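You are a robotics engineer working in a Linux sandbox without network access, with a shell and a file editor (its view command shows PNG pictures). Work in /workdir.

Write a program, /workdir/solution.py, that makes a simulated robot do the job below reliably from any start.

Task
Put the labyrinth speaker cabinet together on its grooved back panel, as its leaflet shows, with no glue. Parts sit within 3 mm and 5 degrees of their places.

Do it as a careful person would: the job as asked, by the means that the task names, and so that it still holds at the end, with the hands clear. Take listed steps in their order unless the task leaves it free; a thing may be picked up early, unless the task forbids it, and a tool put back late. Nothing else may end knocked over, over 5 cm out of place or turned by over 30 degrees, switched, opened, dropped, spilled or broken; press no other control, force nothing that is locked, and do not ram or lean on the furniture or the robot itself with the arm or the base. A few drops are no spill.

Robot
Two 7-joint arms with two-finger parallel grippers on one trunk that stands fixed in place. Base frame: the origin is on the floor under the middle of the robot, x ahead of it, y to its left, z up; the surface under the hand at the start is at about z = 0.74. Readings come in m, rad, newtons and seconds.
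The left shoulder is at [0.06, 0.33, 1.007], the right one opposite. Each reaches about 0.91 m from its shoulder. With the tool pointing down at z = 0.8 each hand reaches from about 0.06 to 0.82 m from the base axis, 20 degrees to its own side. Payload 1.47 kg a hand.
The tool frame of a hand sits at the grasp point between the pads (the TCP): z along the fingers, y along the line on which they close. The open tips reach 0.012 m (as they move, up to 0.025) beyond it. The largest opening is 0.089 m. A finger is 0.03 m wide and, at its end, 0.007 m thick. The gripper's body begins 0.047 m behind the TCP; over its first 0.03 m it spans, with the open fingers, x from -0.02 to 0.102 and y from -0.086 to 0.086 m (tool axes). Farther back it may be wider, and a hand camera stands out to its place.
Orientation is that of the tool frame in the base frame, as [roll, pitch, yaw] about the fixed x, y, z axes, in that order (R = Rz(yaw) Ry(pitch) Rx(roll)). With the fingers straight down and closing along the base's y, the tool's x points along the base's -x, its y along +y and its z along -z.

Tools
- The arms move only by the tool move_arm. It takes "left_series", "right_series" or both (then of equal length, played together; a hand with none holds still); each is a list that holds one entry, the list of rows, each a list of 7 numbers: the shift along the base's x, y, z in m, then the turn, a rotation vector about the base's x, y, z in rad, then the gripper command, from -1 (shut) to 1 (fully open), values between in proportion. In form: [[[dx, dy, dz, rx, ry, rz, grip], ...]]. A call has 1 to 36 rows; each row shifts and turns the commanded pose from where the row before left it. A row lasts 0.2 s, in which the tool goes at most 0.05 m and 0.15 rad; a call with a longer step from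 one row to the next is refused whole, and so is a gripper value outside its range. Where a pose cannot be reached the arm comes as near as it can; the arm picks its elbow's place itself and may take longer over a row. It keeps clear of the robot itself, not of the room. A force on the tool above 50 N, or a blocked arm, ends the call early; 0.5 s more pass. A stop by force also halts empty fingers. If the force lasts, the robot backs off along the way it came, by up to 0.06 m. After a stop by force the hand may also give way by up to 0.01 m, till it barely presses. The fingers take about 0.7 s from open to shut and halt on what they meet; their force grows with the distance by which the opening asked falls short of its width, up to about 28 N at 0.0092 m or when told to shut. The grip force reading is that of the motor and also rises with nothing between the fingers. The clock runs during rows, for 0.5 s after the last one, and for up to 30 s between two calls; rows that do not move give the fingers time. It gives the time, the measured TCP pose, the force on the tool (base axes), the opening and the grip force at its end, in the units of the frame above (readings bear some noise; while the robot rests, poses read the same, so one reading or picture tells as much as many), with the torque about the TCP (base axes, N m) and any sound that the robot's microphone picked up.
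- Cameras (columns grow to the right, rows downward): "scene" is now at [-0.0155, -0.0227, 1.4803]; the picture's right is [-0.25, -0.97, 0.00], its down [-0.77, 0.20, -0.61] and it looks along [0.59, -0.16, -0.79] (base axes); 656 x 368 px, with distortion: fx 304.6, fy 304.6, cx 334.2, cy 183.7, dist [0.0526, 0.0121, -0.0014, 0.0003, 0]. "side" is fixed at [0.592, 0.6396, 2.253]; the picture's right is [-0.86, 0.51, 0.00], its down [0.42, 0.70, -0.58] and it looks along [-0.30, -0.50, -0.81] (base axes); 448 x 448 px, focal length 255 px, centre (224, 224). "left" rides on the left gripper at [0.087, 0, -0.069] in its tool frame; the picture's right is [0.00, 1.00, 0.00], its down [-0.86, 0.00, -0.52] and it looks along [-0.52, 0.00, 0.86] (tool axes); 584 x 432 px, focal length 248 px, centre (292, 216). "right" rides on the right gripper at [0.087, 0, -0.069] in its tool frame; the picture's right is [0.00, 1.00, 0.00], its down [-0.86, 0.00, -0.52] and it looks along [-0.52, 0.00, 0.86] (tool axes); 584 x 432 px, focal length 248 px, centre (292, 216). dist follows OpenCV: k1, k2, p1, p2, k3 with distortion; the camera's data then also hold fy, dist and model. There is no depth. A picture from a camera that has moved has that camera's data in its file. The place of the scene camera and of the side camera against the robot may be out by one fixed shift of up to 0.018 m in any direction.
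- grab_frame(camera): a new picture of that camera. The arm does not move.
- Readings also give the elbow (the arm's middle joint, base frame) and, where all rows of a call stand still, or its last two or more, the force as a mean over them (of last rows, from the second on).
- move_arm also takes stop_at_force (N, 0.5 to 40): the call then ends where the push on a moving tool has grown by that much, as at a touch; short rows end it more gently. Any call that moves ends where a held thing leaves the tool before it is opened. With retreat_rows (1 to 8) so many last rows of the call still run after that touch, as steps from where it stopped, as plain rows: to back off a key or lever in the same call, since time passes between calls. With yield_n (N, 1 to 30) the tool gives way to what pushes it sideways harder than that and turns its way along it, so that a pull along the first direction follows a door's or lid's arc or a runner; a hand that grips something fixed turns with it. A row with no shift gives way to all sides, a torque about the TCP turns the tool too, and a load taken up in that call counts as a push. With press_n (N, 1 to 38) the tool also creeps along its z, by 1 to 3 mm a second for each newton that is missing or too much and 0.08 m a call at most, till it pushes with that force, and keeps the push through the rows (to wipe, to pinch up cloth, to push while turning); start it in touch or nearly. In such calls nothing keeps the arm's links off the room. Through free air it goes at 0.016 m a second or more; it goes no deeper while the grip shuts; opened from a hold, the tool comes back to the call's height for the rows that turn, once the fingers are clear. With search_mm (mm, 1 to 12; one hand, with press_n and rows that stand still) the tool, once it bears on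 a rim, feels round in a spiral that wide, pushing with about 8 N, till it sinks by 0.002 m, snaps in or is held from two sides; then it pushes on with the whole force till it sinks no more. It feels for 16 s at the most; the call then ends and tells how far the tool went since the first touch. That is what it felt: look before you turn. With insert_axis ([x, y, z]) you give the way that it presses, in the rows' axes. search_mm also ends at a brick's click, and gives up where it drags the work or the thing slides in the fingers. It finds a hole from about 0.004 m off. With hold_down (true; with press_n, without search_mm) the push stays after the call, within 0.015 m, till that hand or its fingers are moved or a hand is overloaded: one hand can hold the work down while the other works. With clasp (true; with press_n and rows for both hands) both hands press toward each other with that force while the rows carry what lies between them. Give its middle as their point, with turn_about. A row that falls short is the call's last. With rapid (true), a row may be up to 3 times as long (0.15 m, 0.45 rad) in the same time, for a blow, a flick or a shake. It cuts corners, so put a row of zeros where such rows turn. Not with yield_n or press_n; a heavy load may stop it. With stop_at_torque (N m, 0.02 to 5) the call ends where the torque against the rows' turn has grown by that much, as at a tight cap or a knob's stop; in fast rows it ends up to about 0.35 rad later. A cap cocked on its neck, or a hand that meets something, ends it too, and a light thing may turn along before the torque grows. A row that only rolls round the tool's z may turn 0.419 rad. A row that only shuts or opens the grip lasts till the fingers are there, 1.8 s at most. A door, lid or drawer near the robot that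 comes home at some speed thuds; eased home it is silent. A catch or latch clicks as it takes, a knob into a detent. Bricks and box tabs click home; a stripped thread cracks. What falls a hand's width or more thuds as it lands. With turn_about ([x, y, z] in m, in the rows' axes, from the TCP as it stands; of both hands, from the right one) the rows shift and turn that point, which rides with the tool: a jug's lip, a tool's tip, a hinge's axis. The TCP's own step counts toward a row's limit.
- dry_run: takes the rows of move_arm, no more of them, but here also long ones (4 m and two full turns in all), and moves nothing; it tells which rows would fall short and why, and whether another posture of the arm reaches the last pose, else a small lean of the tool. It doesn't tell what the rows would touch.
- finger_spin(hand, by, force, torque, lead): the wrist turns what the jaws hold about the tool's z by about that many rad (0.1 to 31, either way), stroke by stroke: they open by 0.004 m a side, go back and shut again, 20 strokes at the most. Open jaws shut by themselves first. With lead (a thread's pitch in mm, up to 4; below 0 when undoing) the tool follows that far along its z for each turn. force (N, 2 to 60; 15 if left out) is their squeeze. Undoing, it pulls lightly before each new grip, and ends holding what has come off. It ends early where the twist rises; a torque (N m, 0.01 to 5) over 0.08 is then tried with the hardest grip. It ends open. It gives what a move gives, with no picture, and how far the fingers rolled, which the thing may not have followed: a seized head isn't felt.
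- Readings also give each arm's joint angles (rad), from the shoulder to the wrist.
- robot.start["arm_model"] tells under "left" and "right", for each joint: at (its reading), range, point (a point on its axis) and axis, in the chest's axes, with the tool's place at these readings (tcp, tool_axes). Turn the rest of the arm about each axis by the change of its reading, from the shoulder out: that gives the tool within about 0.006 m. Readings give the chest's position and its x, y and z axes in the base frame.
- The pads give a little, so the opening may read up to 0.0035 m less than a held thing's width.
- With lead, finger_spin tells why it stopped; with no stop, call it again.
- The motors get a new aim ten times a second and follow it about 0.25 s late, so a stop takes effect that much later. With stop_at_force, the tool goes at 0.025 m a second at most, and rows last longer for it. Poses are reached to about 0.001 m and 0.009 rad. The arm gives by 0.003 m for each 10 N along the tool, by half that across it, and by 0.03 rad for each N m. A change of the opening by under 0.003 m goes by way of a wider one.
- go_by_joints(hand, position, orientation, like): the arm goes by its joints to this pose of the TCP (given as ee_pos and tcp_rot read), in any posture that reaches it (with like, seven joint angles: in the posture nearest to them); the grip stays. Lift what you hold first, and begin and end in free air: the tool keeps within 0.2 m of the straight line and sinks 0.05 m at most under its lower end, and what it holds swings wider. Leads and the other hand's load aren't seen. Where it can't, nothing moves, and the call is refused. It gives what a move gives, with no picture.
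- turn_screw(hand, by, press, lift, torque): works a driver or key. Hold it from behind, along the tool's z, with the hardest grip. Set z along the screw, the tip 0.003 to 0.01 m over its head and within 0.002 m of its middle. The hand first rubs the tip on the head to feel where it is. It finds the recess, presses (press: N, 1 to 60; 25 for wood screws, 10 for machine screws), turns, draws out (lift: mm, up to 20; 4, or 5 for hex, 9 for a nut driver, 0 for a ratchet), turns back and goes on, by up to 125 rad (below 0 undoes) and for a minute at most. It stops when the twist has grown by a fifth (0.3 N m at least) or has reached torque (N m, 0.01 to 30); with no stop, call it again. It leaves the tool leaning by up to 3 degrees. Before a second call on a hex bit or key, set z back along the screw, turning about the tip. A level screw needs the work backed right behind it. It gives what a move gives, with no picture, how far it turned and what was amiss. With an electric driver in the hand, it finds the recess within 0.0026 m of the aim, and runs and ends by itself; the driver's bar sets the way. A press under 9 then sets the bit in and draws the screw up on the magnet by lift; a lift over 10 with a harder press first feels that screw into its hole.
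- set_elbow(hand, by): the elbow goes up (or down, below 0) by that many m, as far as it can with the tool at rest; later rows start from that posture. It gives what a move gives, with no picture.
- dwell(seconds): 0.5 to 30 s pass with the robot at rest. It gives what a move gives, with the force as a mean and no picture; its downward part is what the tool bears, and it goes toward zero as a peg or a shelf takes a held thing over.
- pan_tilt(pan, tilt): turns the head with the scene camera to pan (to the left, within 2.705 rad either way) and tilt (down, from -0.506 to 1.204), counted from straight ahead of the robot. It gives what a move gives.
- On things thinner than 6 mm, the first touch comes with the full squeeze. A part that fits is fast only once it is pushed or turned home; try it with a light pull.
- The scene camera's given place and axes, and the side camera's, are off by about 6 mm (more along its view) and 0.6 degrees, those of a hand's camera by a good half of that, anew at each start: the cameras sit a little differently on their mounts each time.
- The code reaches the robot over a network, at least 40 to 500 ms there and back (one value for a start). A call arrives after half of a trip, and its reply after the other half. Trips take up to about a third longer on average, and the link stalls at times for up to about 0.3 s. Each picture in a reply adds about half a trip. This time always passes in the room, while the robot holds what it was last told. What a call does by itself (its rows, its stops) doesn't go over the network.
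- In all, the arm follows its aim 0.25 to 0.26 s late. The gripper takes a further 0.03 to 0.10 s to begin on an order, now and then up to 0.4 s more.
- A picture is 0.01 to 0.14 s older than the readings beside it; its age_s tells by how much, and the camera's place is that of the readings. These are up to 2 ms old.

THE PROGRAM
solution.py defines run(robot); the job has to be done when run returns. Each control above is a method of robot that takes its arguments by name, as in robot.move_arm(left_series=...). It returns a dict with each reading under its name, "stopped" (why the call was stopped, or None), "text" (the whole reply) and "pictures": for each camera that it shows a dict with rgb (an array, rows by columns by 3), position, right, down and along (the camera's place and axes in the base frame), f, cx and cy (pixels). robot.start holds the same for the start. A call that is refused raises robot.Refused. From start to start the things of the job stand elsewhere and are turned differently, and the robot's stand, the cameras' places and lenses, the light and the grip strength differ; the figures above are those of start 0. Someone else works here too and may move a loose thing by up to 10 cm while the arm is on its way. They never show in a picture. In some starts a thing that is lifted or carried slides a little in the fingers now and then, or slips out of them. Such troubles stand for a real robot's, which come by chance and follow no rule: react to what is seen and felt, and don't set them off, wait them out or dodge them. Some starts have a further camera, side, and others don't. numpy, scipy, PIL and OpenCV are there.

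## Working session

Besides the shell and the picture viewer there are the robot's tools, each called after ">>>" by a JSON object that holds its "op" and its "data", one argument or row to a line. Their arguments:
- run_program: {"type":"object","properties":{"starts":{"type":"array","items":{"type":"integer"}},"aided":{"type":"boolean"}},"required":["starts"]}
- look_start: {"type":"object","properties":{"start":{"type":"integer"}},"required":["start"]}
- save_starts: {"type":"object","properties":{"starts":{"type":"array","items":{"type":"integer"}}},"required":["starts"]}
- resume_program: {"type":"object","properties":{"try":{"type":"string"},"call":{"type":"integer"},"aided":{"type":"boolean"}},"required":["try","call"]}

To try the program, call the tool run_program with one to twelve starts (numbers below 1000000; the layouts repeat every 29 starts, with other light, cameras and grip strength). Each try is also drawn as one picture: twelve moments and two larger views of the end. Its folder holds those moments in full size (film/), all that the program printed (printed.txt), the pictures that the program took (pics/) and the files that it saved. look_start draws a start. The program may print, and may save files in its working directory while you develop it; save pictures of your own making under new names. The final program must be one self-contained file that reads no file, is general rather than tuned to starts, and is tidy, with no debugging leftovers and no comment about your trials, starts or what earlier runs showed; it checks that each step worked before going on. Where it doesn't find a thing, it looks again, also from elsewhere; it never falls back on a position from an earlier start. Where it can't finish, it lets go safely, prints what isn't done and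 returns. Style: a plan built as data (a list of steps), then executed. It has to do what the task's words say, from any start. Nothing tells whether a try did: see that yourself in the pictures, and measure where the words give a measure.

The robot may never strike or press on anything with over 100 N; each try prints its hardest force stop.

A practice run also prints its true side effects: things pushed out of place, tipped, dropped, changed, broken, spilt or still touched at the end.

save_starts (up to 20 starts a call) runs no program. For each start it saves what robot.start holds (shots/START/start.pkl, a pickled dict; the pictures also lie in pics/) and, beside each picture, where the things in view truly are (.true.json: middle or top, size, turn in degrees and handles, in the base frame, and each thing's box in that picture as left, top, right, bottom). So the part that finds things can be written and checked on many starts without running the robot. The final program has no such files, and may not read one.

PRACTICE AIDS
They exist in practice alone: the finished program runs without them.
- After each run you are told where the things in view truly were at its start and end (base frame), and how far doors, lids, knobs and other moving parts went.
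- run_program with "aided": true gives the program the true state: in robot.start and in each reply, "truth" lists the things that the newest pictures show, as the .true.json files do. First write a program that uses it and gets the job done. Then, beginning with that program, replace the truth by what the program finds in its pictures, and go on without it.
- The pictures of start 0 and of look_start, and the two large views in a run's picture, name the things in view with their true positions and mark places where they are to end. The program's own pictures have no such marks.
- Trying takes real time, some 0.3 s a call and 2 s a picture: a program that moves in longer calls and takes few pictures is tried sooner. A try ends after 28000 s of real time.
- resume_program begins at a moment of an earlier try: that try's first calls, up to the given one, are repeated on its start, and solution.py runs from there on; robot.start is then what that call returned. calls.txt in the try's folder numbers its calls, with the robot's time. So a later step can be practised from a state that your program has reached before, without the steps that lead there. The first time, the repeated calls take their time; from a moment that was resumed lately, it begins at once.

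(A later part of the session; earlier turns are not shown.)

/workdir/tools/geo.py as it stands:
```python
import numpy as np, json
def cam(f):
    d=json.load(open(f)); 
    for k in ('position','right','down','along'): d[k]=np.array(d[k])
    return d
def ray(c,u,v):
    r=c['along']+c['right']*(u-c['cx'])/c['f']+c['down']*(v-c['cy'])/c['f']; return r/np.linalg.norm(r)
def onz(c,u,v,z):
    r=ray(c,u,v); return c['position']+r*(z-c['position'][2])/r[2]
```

>>> {"op": "run_program", "data": {
  "starts": [0]
}}

```text
start 0: the program ran to its end; ended at 38 s after 32 calls; force stops 0; side effects: none; picture: runs/005_start0/film.png
truly, at the start (base frame, m): grooved back panel middle [0.498, -0.093, 0.747], turned -26.0 degrees; long wall middle [0.781, 0.288, 0.778], turned -68.0 degrees; long wall middle [0.744, 0.274, 0.778], turned -68.0 degrees; short wall middle [0.706, 0.259, 0.778], turned -68.0 degrees; short wall middle [0.669, 0.244, 0.778], turned -68.0 degrees; walnut divider middle [0.632, 0.229, 0.778], turned -68.0 degrees; walnut divider middle [0.595, 0.215, 0.778], turned -68.0 degrees; walnut divider middle [0.558, 0.2, 0.778], turned -68.0 degrees; foam damper middle [0.735, 0.003, 0.763], turned 159.0 degrees; foam damper middle [0.514, 0.1, 0.763], turned -142.0 degrees; short dowel middle [0.756, -0.167, 0.764], turned -106.0 degrees; short dowel middle [0.746, -0.202, 0.764], turned -106.0 degrees; short dowel middle [0.735, -0.236, 0.764], turned -106.0 degrees; short dowel middle [0.725, -0.271, 0.764], turned -106.0 degrees; bamboo baffle middle [0.589, -0.308, 0.774], turned -84.0 degrees; panel rest middle [0.588, -0.303, 0.754], turned -84.0 degrees
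truly, at the end (base frame, m): grooved back panel middle [0.498, -0.093, 0.747], turned -26.0 degrees; long wall middle [0.781, 0.288, 0.778], turned -68.0 degrees; long wall middle [0.744, 0.274, 0.778], turned -68.0 degrees; short wall middle [0.706, 0.259, 0.778], turned -68.0 degrees; short wall middle [0.669, 0.244, 0.778], turned -68.0 degrees; walnut divider middle [0.632, 0.229, 0.778], turned -68.0 degrees; walnut divider middle [0.595, 0.215, 0.778], turned -68.0 degrees; walnut divider middle [0.558, 0.2, 0.778], turned -68.0 degrees; foam damper middle [0.735, 0.003, 0.763], turned 159.0 degrees; foam damper middle [0.514, 0.1, 0.763], turned -142.0 degrees; short dowel middle [0.725, -0.271, 0.764], turned -106.0 degrees; bamboo baffle middle [0.589, -0.308, 0.774], turned -84.0 degrees; panel rack middle [0.669, 0.244, 0.75], turned -68.0 degrees; panel rest middle [0.588, -0.303, 0.754], turned -84.0 degrees; green banana plug middle [0.53, 0.445, 0.746], turned -90.0 degrees; green lead middle [0.654, 0.465, 0.742]
left [0.43 0.45 1.06] [0.4295, 0.4505, 1.0568] [-3.138, -0.001, 3.14] [0.838, -0.564, -0.892, 2.072, -0.429, 1.459, -3.063] None
right [ 0.7  -0.09  1.02] [0.7003, -0.0915, 1.0192] [3.138, 1.045, 3.138] [-0.552, 0.531, 1.134, 1.868, -1.845, 0.693, -1.442] None
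right [0.9237 0.017  0.9871] [0.8833, -0.0018, 0.9928] [3.142, 1.049, 3.142] [0.297, 1.381, 1.016, 0.354, -1.759, 0.768, -2.204] None
right [ 0.9237 -0.118   0.9871] [0.883, -0.135, 0.992] [3.14, 1.049, 3.142] [-0.236, 1.096, 0.974, 1.063, -1.824, 0.63, -1.948] None
right [ 0.9237 -0.253   0.9871] [0.8834, -0.27, 0.9939] [3.14, 1.049, 3.142] [-0.52, 1.047, 0.984, 1.204, -1.766, 0.459, -2.056] None
right [ 0.8797 -0.253   0.9121] [0.8398, -0.2713, 0.9221] [3.138, 1.052, 3.141] [-0.604, 0.998, 0.927, 1.436, -2.119, 0.415, -1.642] None
right [ 0.8797 -0.118   0.9121] [0.8392, -0.1407, 0.92] [3.14, 1.049, -3.141] [-0.354, 1.047, 0.948, 1.358, -2.089, 0.621, -1.606] None
right [0.8797 0.017  0.9121] [0.8377, -0.0028, 0.9183] [-3.141, 1.047, 3.142] [-0.002, 1.187, 0.942, 1.054, -2.019, 0.785, -1.677] None
right [ 0.7  -0.1   1.02] [0.6592, -0.119, 1.0269] [3.141, 1.051, 3.14] [-0.813, 0.37, 1.307, 2.042, -1.824, 0.602, -1.372] None
right [ 0.55  -0.093  0.9  ] [0.51, -0.1108, 0.9057] [3.14, -0.345, -3.138] [-0.517, 0.85, 1.278, 1.614, -0.571, 1.545, -2.29] None
right [ 0.5   -0.093  0.83 ] [0.4601, -0.111, 0.8368] [-3.139, 0.002, -3.14] [-0.803, 0.682, 1.398, 2.211, -0.841, 0.988, -2.044] None
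right [ 0.62 -0.3   0.9 ] [0.5802, -0.3188, 0.9058] [-3.14, -0.345, 3.14] [-0.763, 0.876, 1.194, 1.454, -0.665, 1.672, -2.679] None
right [ 0.62 -0.3   0.85] [0.58, -0.3198, 0.8554] [-3.138, 0.003, 3.138] [-1.075, 0.798, 1.309, 1.941, -0.874, 1.131, -2.539] None
right [ 0.5 -0.4  1. ] [0.4601, -0.4187, 1.0074] [-3.14, 0.005, 3.138] [-1.878, 0.791, 2.019, 2.115, -0.703, 1.466, -2.761] None
left [0.65 0.24 0.95] [0.6507, 0.2413, 0.9507] [3.141, -0.178, -3.136] [2.688, -0.897, -2.039, 1.143, -0.689, 1.665, -2.637] None
left [0.78 0.27 0.88] [0.7651, 0.2678, 0.8867] [-3.141, -0.014, -3.14] [3.053, -1.26, -2.19, 0.422, -0.885, 1.635, -2.889] None
left [0.6  0.2  0.86] [0.5855, 0.1977, 0.8654] [3.14, -0.01, -3.14] [2.337, -0.963, -1.749, 1.806, -0.991, 1.3, -2.278] None
left [0.65 0.2  0.9 ] [0.6365, 0.198, 0.9054] [-3.14, -0.013, -1.567] [2.532, -0.806, -1.977, 1.567, -0.754, 1.274, -0.902] None
```

```bash
cd /workdir; ls runs/005_start0/pics | grep png; cat > tools/mont.py <<'E'
import cv2,sys,numpy as np
def mont(ims,out,cols=2,scale=1):
    ims=[cv2.imread(i) if isinstance(i,str) else i for i in ims]
    ims=[cv2.resize(i,None,fx=scale,fy=scale,interpolation=cv2.INTER_CUBIC) if scale!=1 else i for i in ims]
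    H=max(i.shape[0] for i in ims);W=max(i.shape[1] for i in ims)
    ims=[cv2.copyMakeBorder(i,0,H-i.shape[0],0,W-i.shape[1],0) for i in ims]
    while len(ims)%cols: ims.append(np.zeros_like(ims[0]))
    cv2.imwrite(out,np.vstack([np.hstack(ims[i:i+cols]) for i in range(0,len(ims),cols)]))
if __name__=='__main__':
    mont(sys.argv[4:],sys.argv[1],int(sys.argv[2]),float(sys.argv[3]))
E
cd tools; python3 -c "
from mont import *
import glob
f=sorted(glob.glob('../runs/005_start0/pics/*right.png'))[1:7]
mont([cv2.imread(x)[::-1,::-1][40:330,100:480] for x in f[:3]+f[:2:-1]],'../view/a.png',3,1.6)
"
```

```text
000_left.png
000_right.png
000_scene.png
000_side.png
005_right.png
007_right.png
009_right.png
012_right.png
014_right.png
016_right.png
020_right.png
022_right.png
025_right.png
027_right.png
031_left.png
033_left.png
035_left.png
038_left.png
```

View /workdir/view/a.png

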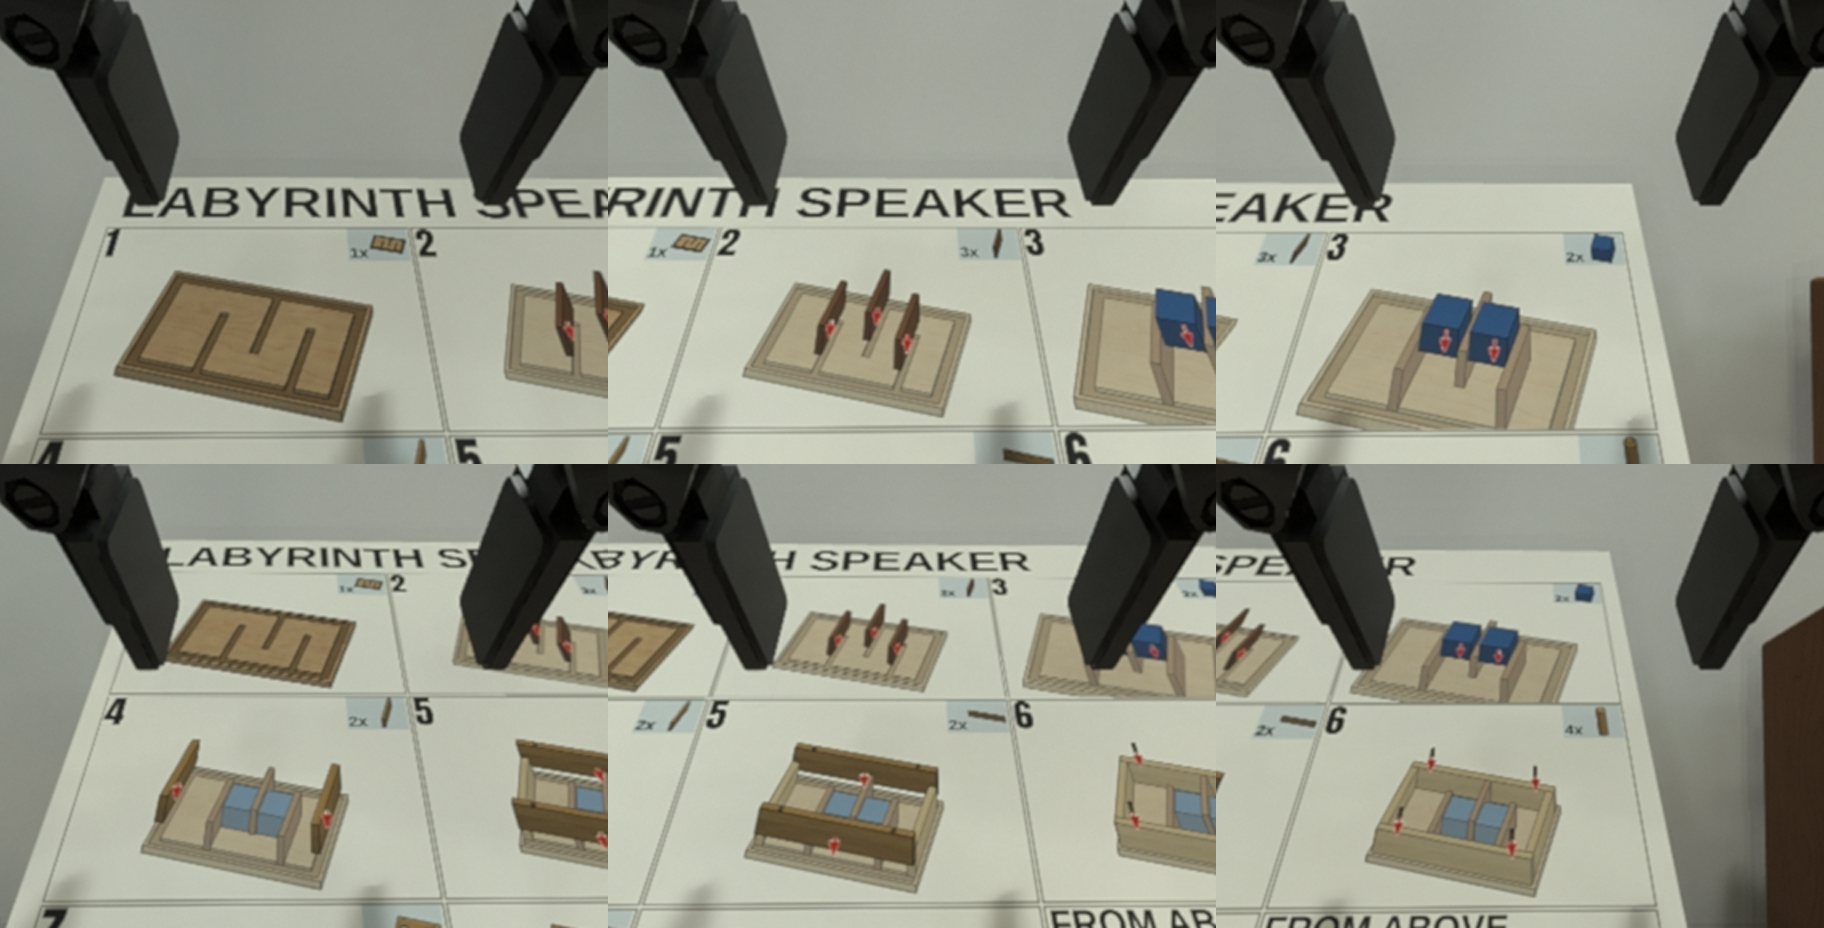

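```bash
cd /workdir; P=runs/005_start0/pics; python3 tools/mont.py view/a.png 2 1.5 $P/020_right.png $P/022_right.png $P/025_right.png $P/027_right.png;  python3 tools/mont.py view/b.png 2 1.5 $P/03*_left.png
```

```text
(no output)
```

View /workdir/view/a.png

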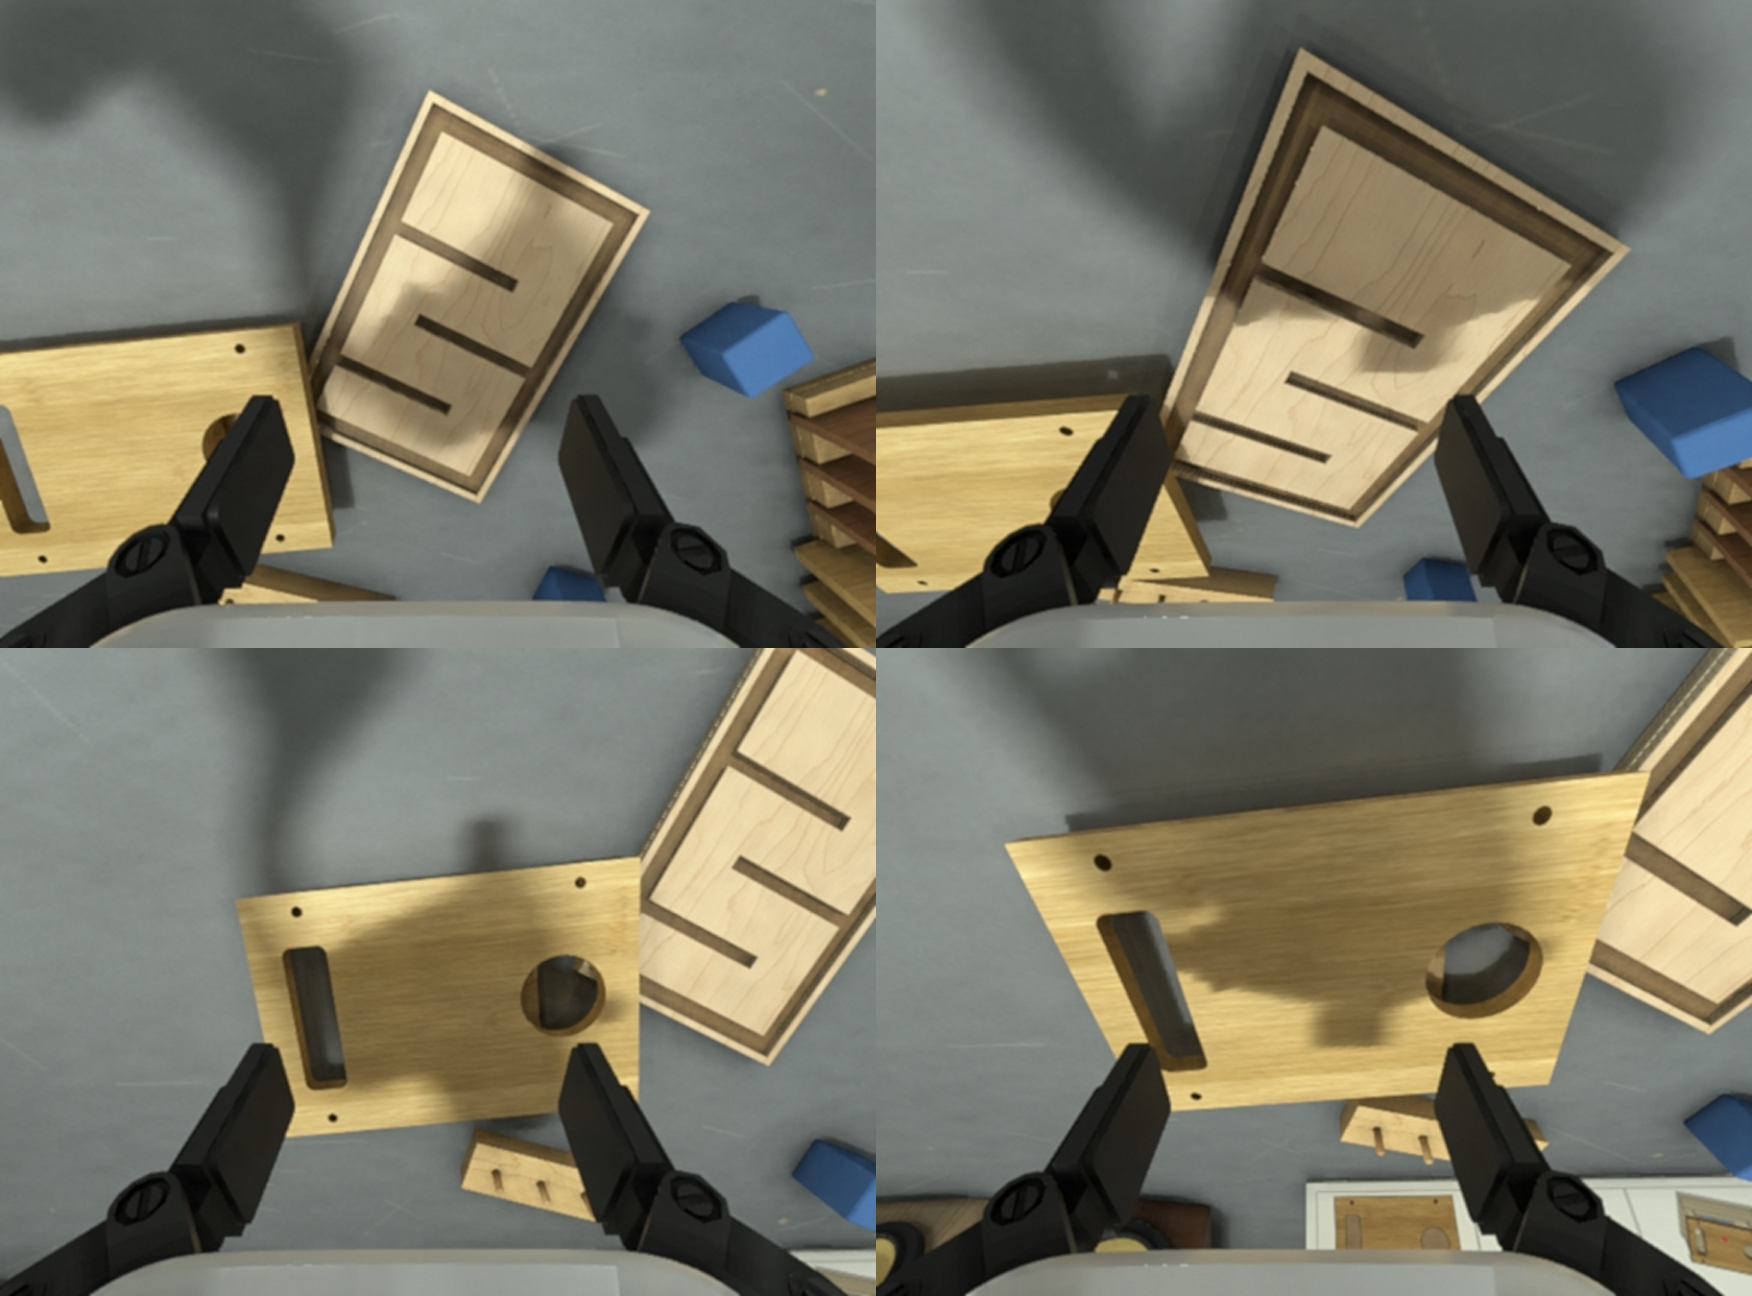

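View /workdir/view/b.png

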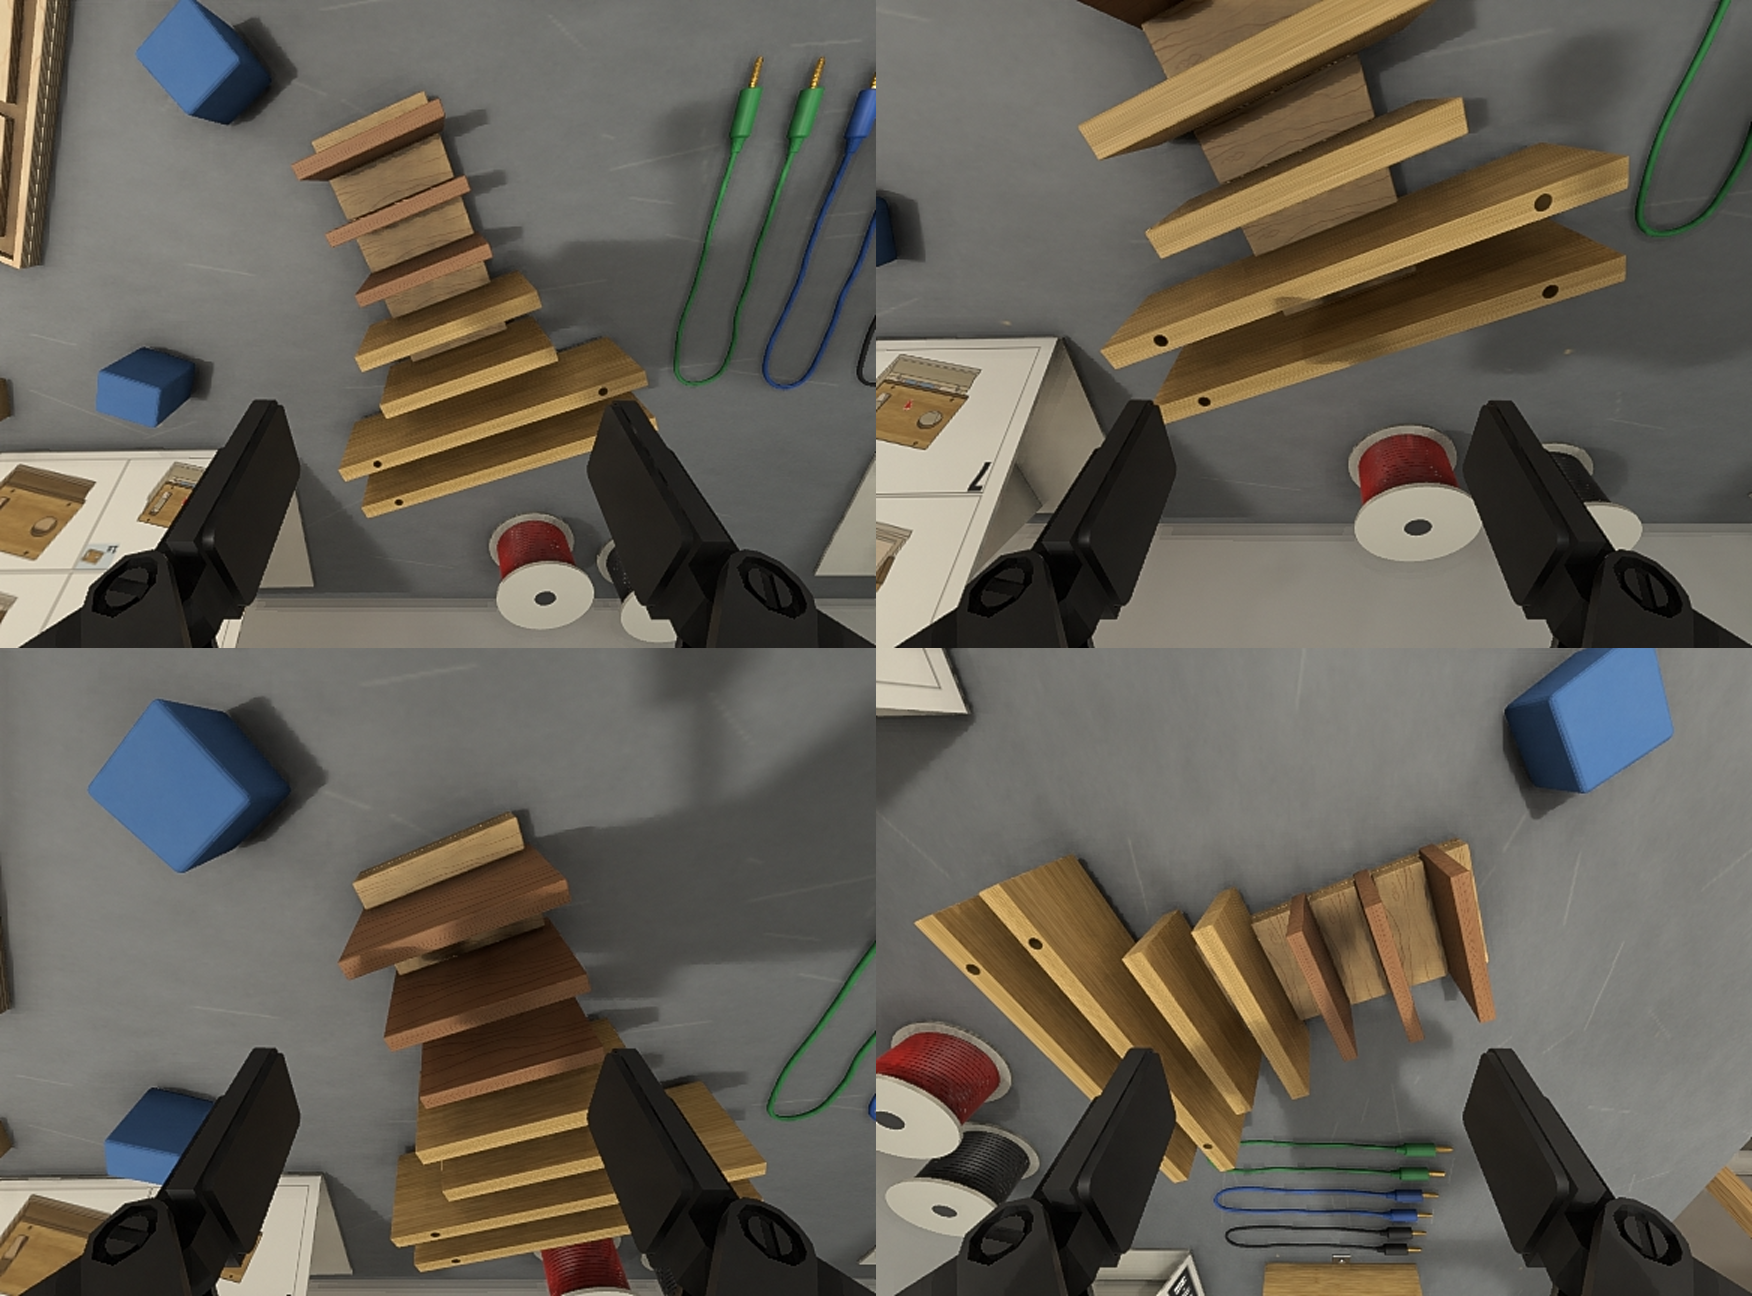

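```bash
cd /workdir/tools; cat >> geo.py <<'E'
import cv2
def proj(c,P):
    d=np.asarray(P)-c['position']; z=d@c['along']
    return np.stack([c['cx']+c['f']*(d@c['right'])/z, c['cy']+c['f']*(d@c['down'])/z],-1)
def rect(png,cx,cy,z,yaw,w,h,s=5000,grid=0.01,off=-0.5):
    c=cam(png[:-3]+'json'); im=cv2.imread(png)
    a=np.radians(yaw); ex=np.array([np.cos(a),np.sin(a),0]); ey=np.array([-np.sin(a),np.cos(a),0])
    U,V=np.meshgrid((np.arange(int(w*s))+.5)/s-w/2,h/2-(np.arange(int(h*s))+.5)/s)
    P=np.array([cx,cy,z])+U[...,None]*ex+V[...,None]*ey
    q=(proj(c,P)+off).astype(np.float32)
    o=cv2.remap(im,q[...,0],q[...,1],cv2.INTER_CUBIC)
    if grid:
        for i in range(-20,21):
            for j in range(-20,21):
                cv2.circle(o,(int((w/2+i*grid)*s),int((h/2+j*grid)*s)),1 if (i%5 or j%5) else 3,(0,0,255) if i and j else (255,0,0),-1)
    return o
E
python3 -c "
from geo import *; from mont import *
P='../runs/005_start0/pics/'
mont([rect(P+'020_right.png',.498,-.093,.755,-26,.26,.18),rect(P+'025_right.png',.589,-.308,.78,-84,.26,.18)],'../view/a.png',1)
"
```

```text
(no output)
```

View /workdir/view/a.png

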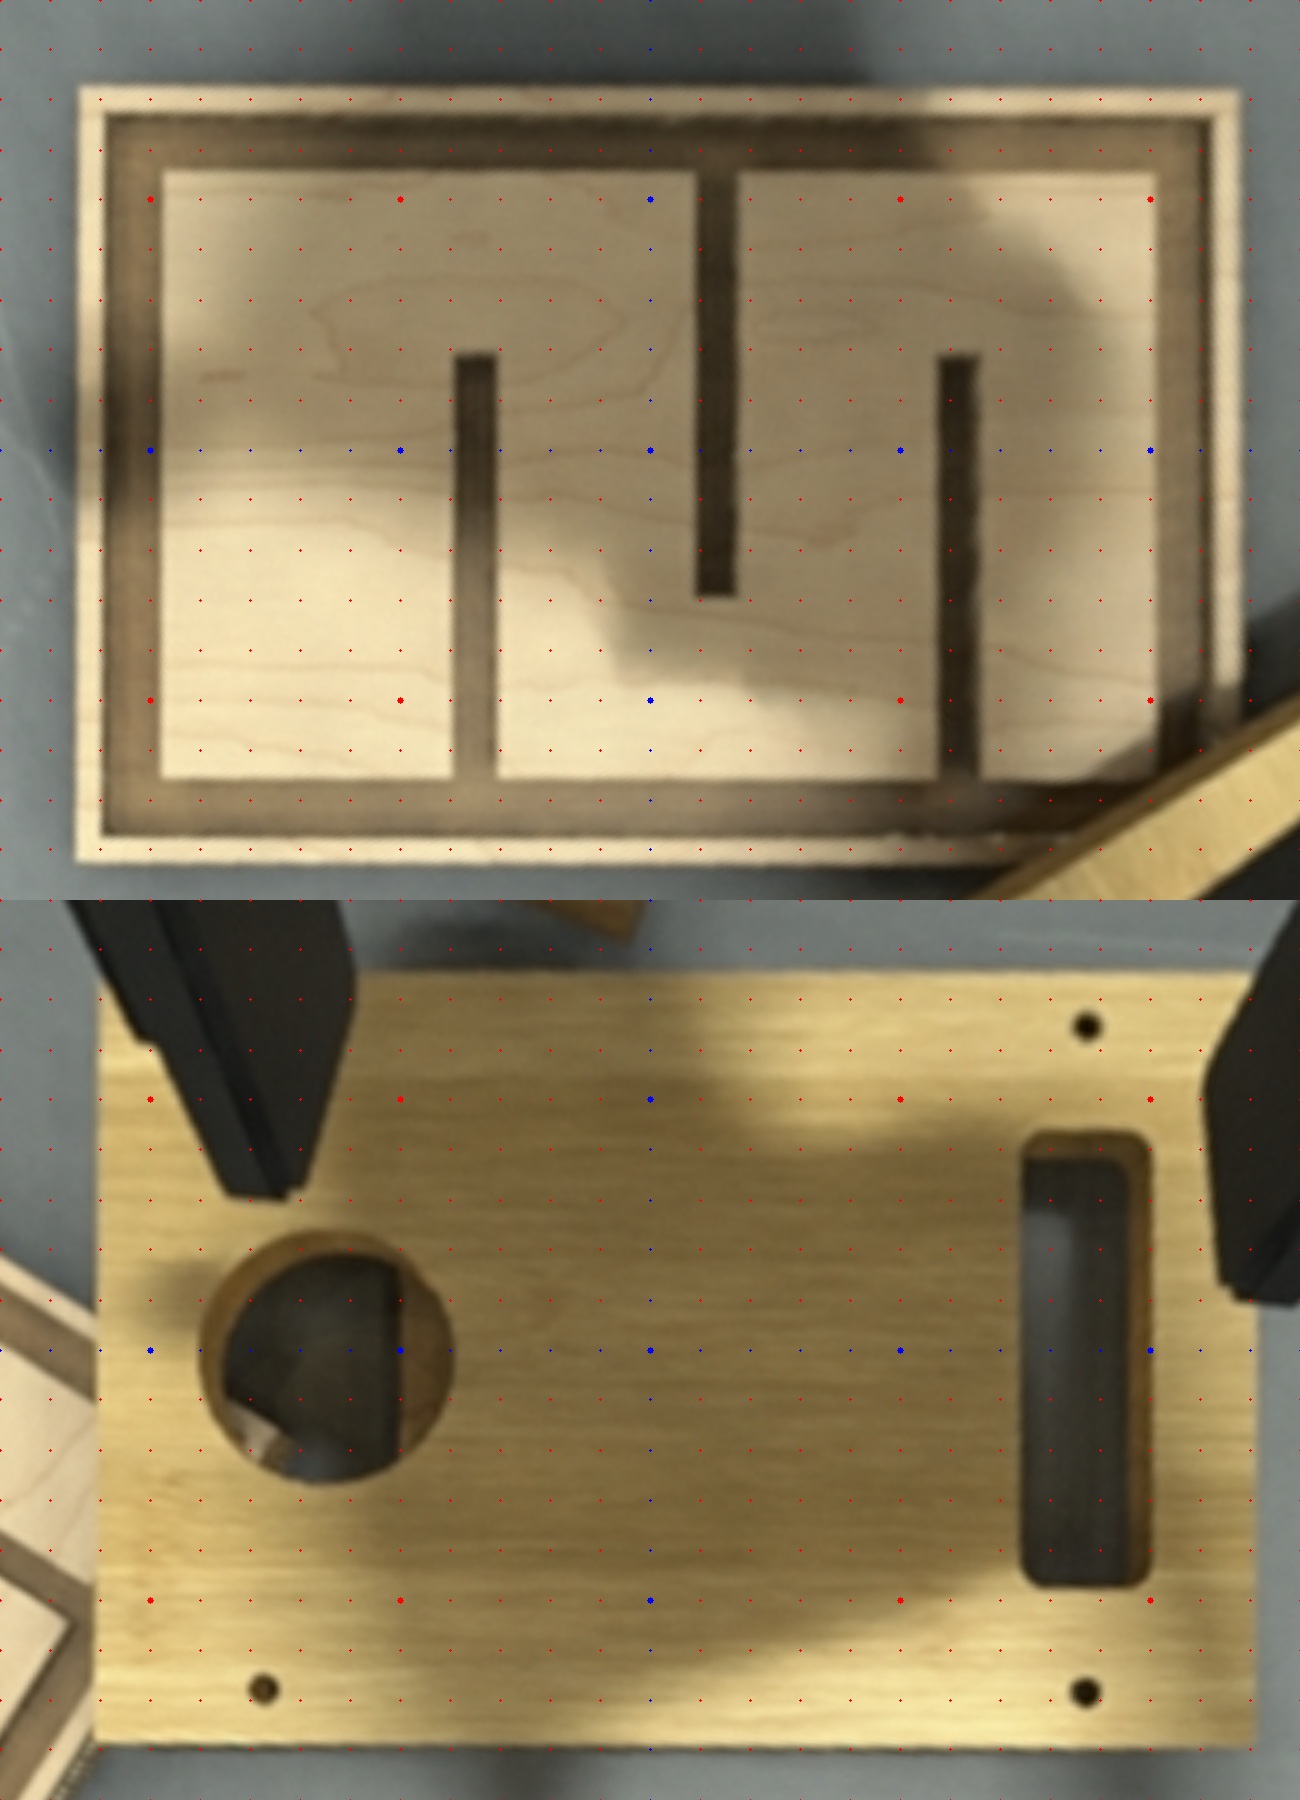

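```bash
cd /workdir; cat > /workdir/solution.py <<'E'
import numpy as np, time, os, pickle
from scipy.spatial.transform import Rotation as Rot

def run(robot):
    st = robot.start
    pose = {h: (np.array(st[h+'_ee_pos']), Rot.from_euler('xyz', st[h+'_tcp_rot'])) for h in ('left','right')}
    log=[]
    def err(h,r):
        p,R=pose[h]
        return ((np.array(r[h+'_ee_pos'])-p)*1000).round(1), ((Rot.from_euler('xyz', r[h+'_tcp_rot'])*R.inv()).as_rotvec()*1000).round(1)
    def go(h, p, R, grip=1, still=2):
        p0, R0 = pose[h]
        d = np.array(p)-p0; w = (R*R0.inv()).as_rotvec()
        n = int(max(1, np.ceil(np.linalg.norm(d)/0.04), np.ceil(np.linalg.norm(w)/0.14)))
        r = robot.move_arm(**{h+'_series': [[list(d/n)+list(w/n)+[grip]]*n+[[0]*6+[grip]]*still]})
        pose[h] = (np.array(p), R)
        print(h, np.round(p,4), *err(h,r), r[h+'_joint angles'], r[h+'_contact_force'], r[h+'_gripper_width'], r['stopped'])
        return r
    def shot(h):
        r=robot.dwell(seconds=0.5); print('   dwell',*err(h,r), r[h+'_contact_force'],r[h+'_torque'])
        t=time.time(); g=robot.grab_frame(camera=h); print('   pic',time.time()-t)
        log.append((h,r,g))
    D = Rot.from_euler('xyz', [np.pi,0,np.pi])
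    def tilt(a, yaw=0): return Rot.from_euler('z', yaw, degrees=True)*Rot.from_euler('y', -a, degrees=True)*D
    def view(h,c,a,yaw,d):
        R=tilt(a,yaw); al=R.apply([-.517,0,.856]); p=np.array(c)-al*(d)-R.apply([.087,0,-.069])+R.apply([-.03,0,0])*0
        go(h,p,R); shot(h)
    C=[.498,-.093,.755]
    go('left', [0.43,0.3,1.06], tilt(0,30))
    for a,yaw,d in [(-20,0,.26),(0,0,.25),(-15,-60,.22),(-15,-120,.22),(10,-120,.27),(-15,-180,.22),(-25,-90,.3)]:
        view('right',C,a,yaw,d)
    go('right',[.5,-.1,.9],tilt(0,-60))
    p=np.array([.5,-.1,.9])
    for d in ([.0005,0,0],[.0005,0,0],[.001,0,0],[-.0005,0,0],[-.0005,0,0],[-.001,0,0],[0,.0005,0],[0,.0005,0],[0,-.001,0],[0,0,.0005],[0,0,.0005],[0,0,-.001]):
        p=p+d; go('right',p,tilt(0,-60))
    for dy in (.2,.4,.6,.4,.2,0):
        go('right',p,tilt(0,-60+dy))
    for g in (0,-0.5,-0.8,-1):
        go('right',p,tilt(0,-60),g,4); shot('right')
    go('right', [0.4,-0.45,1.0], tilt(0,-30))
    for a,yaw,d in [(-20,0,.26),(0,0,.25),(-10,60,.22),(-15,120,.22),(-25,180,.24),(-20,270,.22),(10,280,.27)]:
        view('left',C,a,yaw,d)
    print(robot.dry_run(left_series=[[[0.3,0,0,0,0,0,1]]]))
    print(robot.dry_run(left_series=[[[-0.05,0,0,0,0,0,1]]]))
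    pickle.dump(log,open('log.pkl','wb'))
E
```

```text
(no output)
```

>>> {"op": "run_program", "data": {
  "starts": [0]
}}

```text
start 0: the program ran to its end; ended at 91 s after 77 calls; force stops 0; side effects: none; picture: runs/006_start0/film.png
truly, at the start (base frame, m): grooved back panel middle [0.498, -0.093, 0.747], turned -26.0 degrees; long wall middle [0.781, 0.288, 0.778], turned -68.0 degrees; long wall middle [0.744, 0.274, 0.778], turned -68.0 degrees; short wall middle [0.706, 0.259, 0.778], turned -68.0 degrees; short wall middle [0.669, 0.244, 0.778], turned -68.0 degrees; walnut divider middle [0.632, 0.229, 0.778], turned -68.0 degrees; walnut divider middle [0.595, 0.215, 0.778], turned -68.0 degrees; walnut divider middle [0.558, 0.2, 0.778], turned -68.0 degrees; foam damper middle [0.735, 0.003, 0.763], turned 159.0 degrees; foam damper middle [0.514, 0.1, 0.763], turned -142.0 degrees; short dowel middle [0.756, -0.167, 0.764], turned -106.0 degrees; short dowel middle [0.746, -0.202, 0.764], turned -106.0 degrees; short dowel middle [0.735, -0.236, 0.764], turned -106.0 degrees; short dowel middle [0.725, -0.271, 0.764], turned -106.0 degrees; bamboo baffle middle [0.589, -0.308, 0.774], turned -84.0 degrees; panel rest middle [0.588, -0.303, 0.754], turned -84.0 degrees
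truly, at the end (base frame, m): grooved back panel middle [0.498, -0.093, 0.747], turned -26.0 degrees; long wall middle [0.781, 0.288, 0.778], turned -68.0 degrees; long wall middle [0.744, 0.274, 0.778], turned -68.0 degrees; short wall middle [0.706, 0.259, 0.778], turned -68.0 degrees; short wall middle [0.669, 0.244, 0.778], turned -68.0 degrees; walnut divider middle [0.632, 0.229, 0.778], turned -68.0 degrees; walnut divider middle [0.595, 0.215, 0.778], turned -68.0 degrees; walnut divider middle [0.558, 0.2, 0.778], turned -68.0 degrees; foam damper middle [0.735, 0.003, 0.763], turned 159.0 degrees; foam damper middle [0.514, 0.1, 0.763], turned -142.0 degrees; short dowel middle [0.756, -0.167, 0.764], turned -106.0 degrees; short dowel middle [0.746, -0.202, 0.764], turned -106.0 degrees; short dowel middle [0.735, -0.236, 0.764], turned -106.0 degrees; short dowel middle [0.725, -0.271, 0.764], turned -106.0 degrees; bamboo baffle middle [0.589, -0.308, 0.774], turned -84.0 degrees; panel rest middle [0.588, -0.303, 0.754], turned -84.0 degrees
right [ 0.4  -0.45  1.  ] [-0.3 -0.1  0.3] [-1.  -2.9 -4. ] [-0.473, -0.398, 0.117, 2.332, 0.047, 1.201, -2.997] [-0.3, 0.2, -0.1] 0.0889 None
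left [ 0.506  -0.093   0.9155] [-1.9 -0.2  0.2] [-1.5 -4.1 -1.1] [0.709, 0.834, -0.068, 0.951, 0.26, 1.635, -2.506] [0.0, -0.1, -0.6] 0.0887 None
   dwell [-1.8  0.2  0.2] [-1.5 -4.1 -1.1] [-0.3, 0.1, 0.2] [-0.02, -0.01, 0.0]
   pic 0.44630956649780273
left [ 0.4558 -0.093   0.9   ] [-0.1 -0.1  0.2] [ 0.4  2.  -1.6] [0.927, 0.428, -0.129, 1.674, 0.063, 1.045, -2.367] [0.4, 0.1, -1.0] 0.0887 None
   dwell [-0.  -0.2  0.2] [ 0.4  2.  -1.6] [0.0, -0.3, -1.2] [-0.03, -0.01, -0.01]
   pic 0.39285993576049805
left [ 0.4952 -0.0979  0.8772] [-0.1  0.1  0.1] [ 1.3 -4.8 -3. ] [0.929, 0.543, -0.257, 1.59, 0.353, 1.016, -1.574] [-0.7, -0.9, 0.3] 0.0887 None
   dwell [-0.1  0.1  0.3] [ 1.3 -4.8 -4. ] [0.1, -0.5, -0.3] [-0.02, -0.01, 0.02]
   pic 0.4660942554473877
left [ 0.4955 -0.0886  0.8772] [-0.8  0.5 -0.4] [ 3.3 -2.1  1.1] [1.176, 0.424, -0.469, 1.881, 0.422, 0.665, -0.586] [0.2, -0.7, -0.4] 0.0887 None
   dwell [-0.7  0.5 -0.4] [ 3.3 -2.1 -0.9] [0.0, 0.1, 0.3] [-0.01, -0.02, 0.01]
   pic 0.4119093418121338
left [ 0.4739 -0.093   0.8943] [-0.8  0.8 -0.6] [ 0.4  1.3 -0.8] [1.787, 0.532, -0.995, 1.974, 0.176, 0.585, 0.791] [0.4, 0.1, 0.3] 0.0887 None
   dwell [-0.9  0.8 -0.6] [ 0.4  1.3 -0.8] [-0.1, 0.1, 0.2] [-0.01, -0.01, 0.03]
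   pic 0.4499633312225342
left [ 0.498  -0.1087  0.8763] [-0.6  1.9 -0.4] [-0.1 -0.6  3. ] [1.326, 1.077, -0.983, 0.986, 0.538, 1.611, 2.14] [0.3, 0.3, -0.1] 0.0887 None
   dwell [-0.5  1.9 -0.5] [-0.1 -0.4  2.1] [0.0, 0.5, 0.9] [0.0, 0.01, 0.01]
   pic 0.44994521141052246
left [ 0.4841 -0.0143  0.9055] [0.7 0.9 0.2] [-1.4 -0.6 -3.3] [1.693, 0.543, -1.213, 1.93, 0.771, 1.019, 1.881] [-0.1, 0.1, 0.6] 0.0887 None
   dwell [0.7 0.9 0.3] [-1.4 -0.6 -3.3] [0.5, -0.9, -0.2] [-0.02, -0.02, -0.01]
   pic 0.45149779319763184
{'stopped': None, 'text': 'left hand would fall short: row 1 (row 1: the arm is stretched; short by 0.073 m and 0.0 rad; no clear posture reaches the last pose from here; it does with the tool turned by [-0.297, -0.419, 0.07] rad about the base axes)', 'left hand would fall short': 'row 1 (row 1: the arm is stretched; short by 0.073 m and 0.0 rad; no clear posture reaches the last pose from here; it does with the tool turned by [-0.297, -0.419, 0.07] rad about the base axes)', 'pictures': {}}
{'stopped': None, 'text': 'every row is in reach', 'every row is in reach': '', 'pictures': {}}
```

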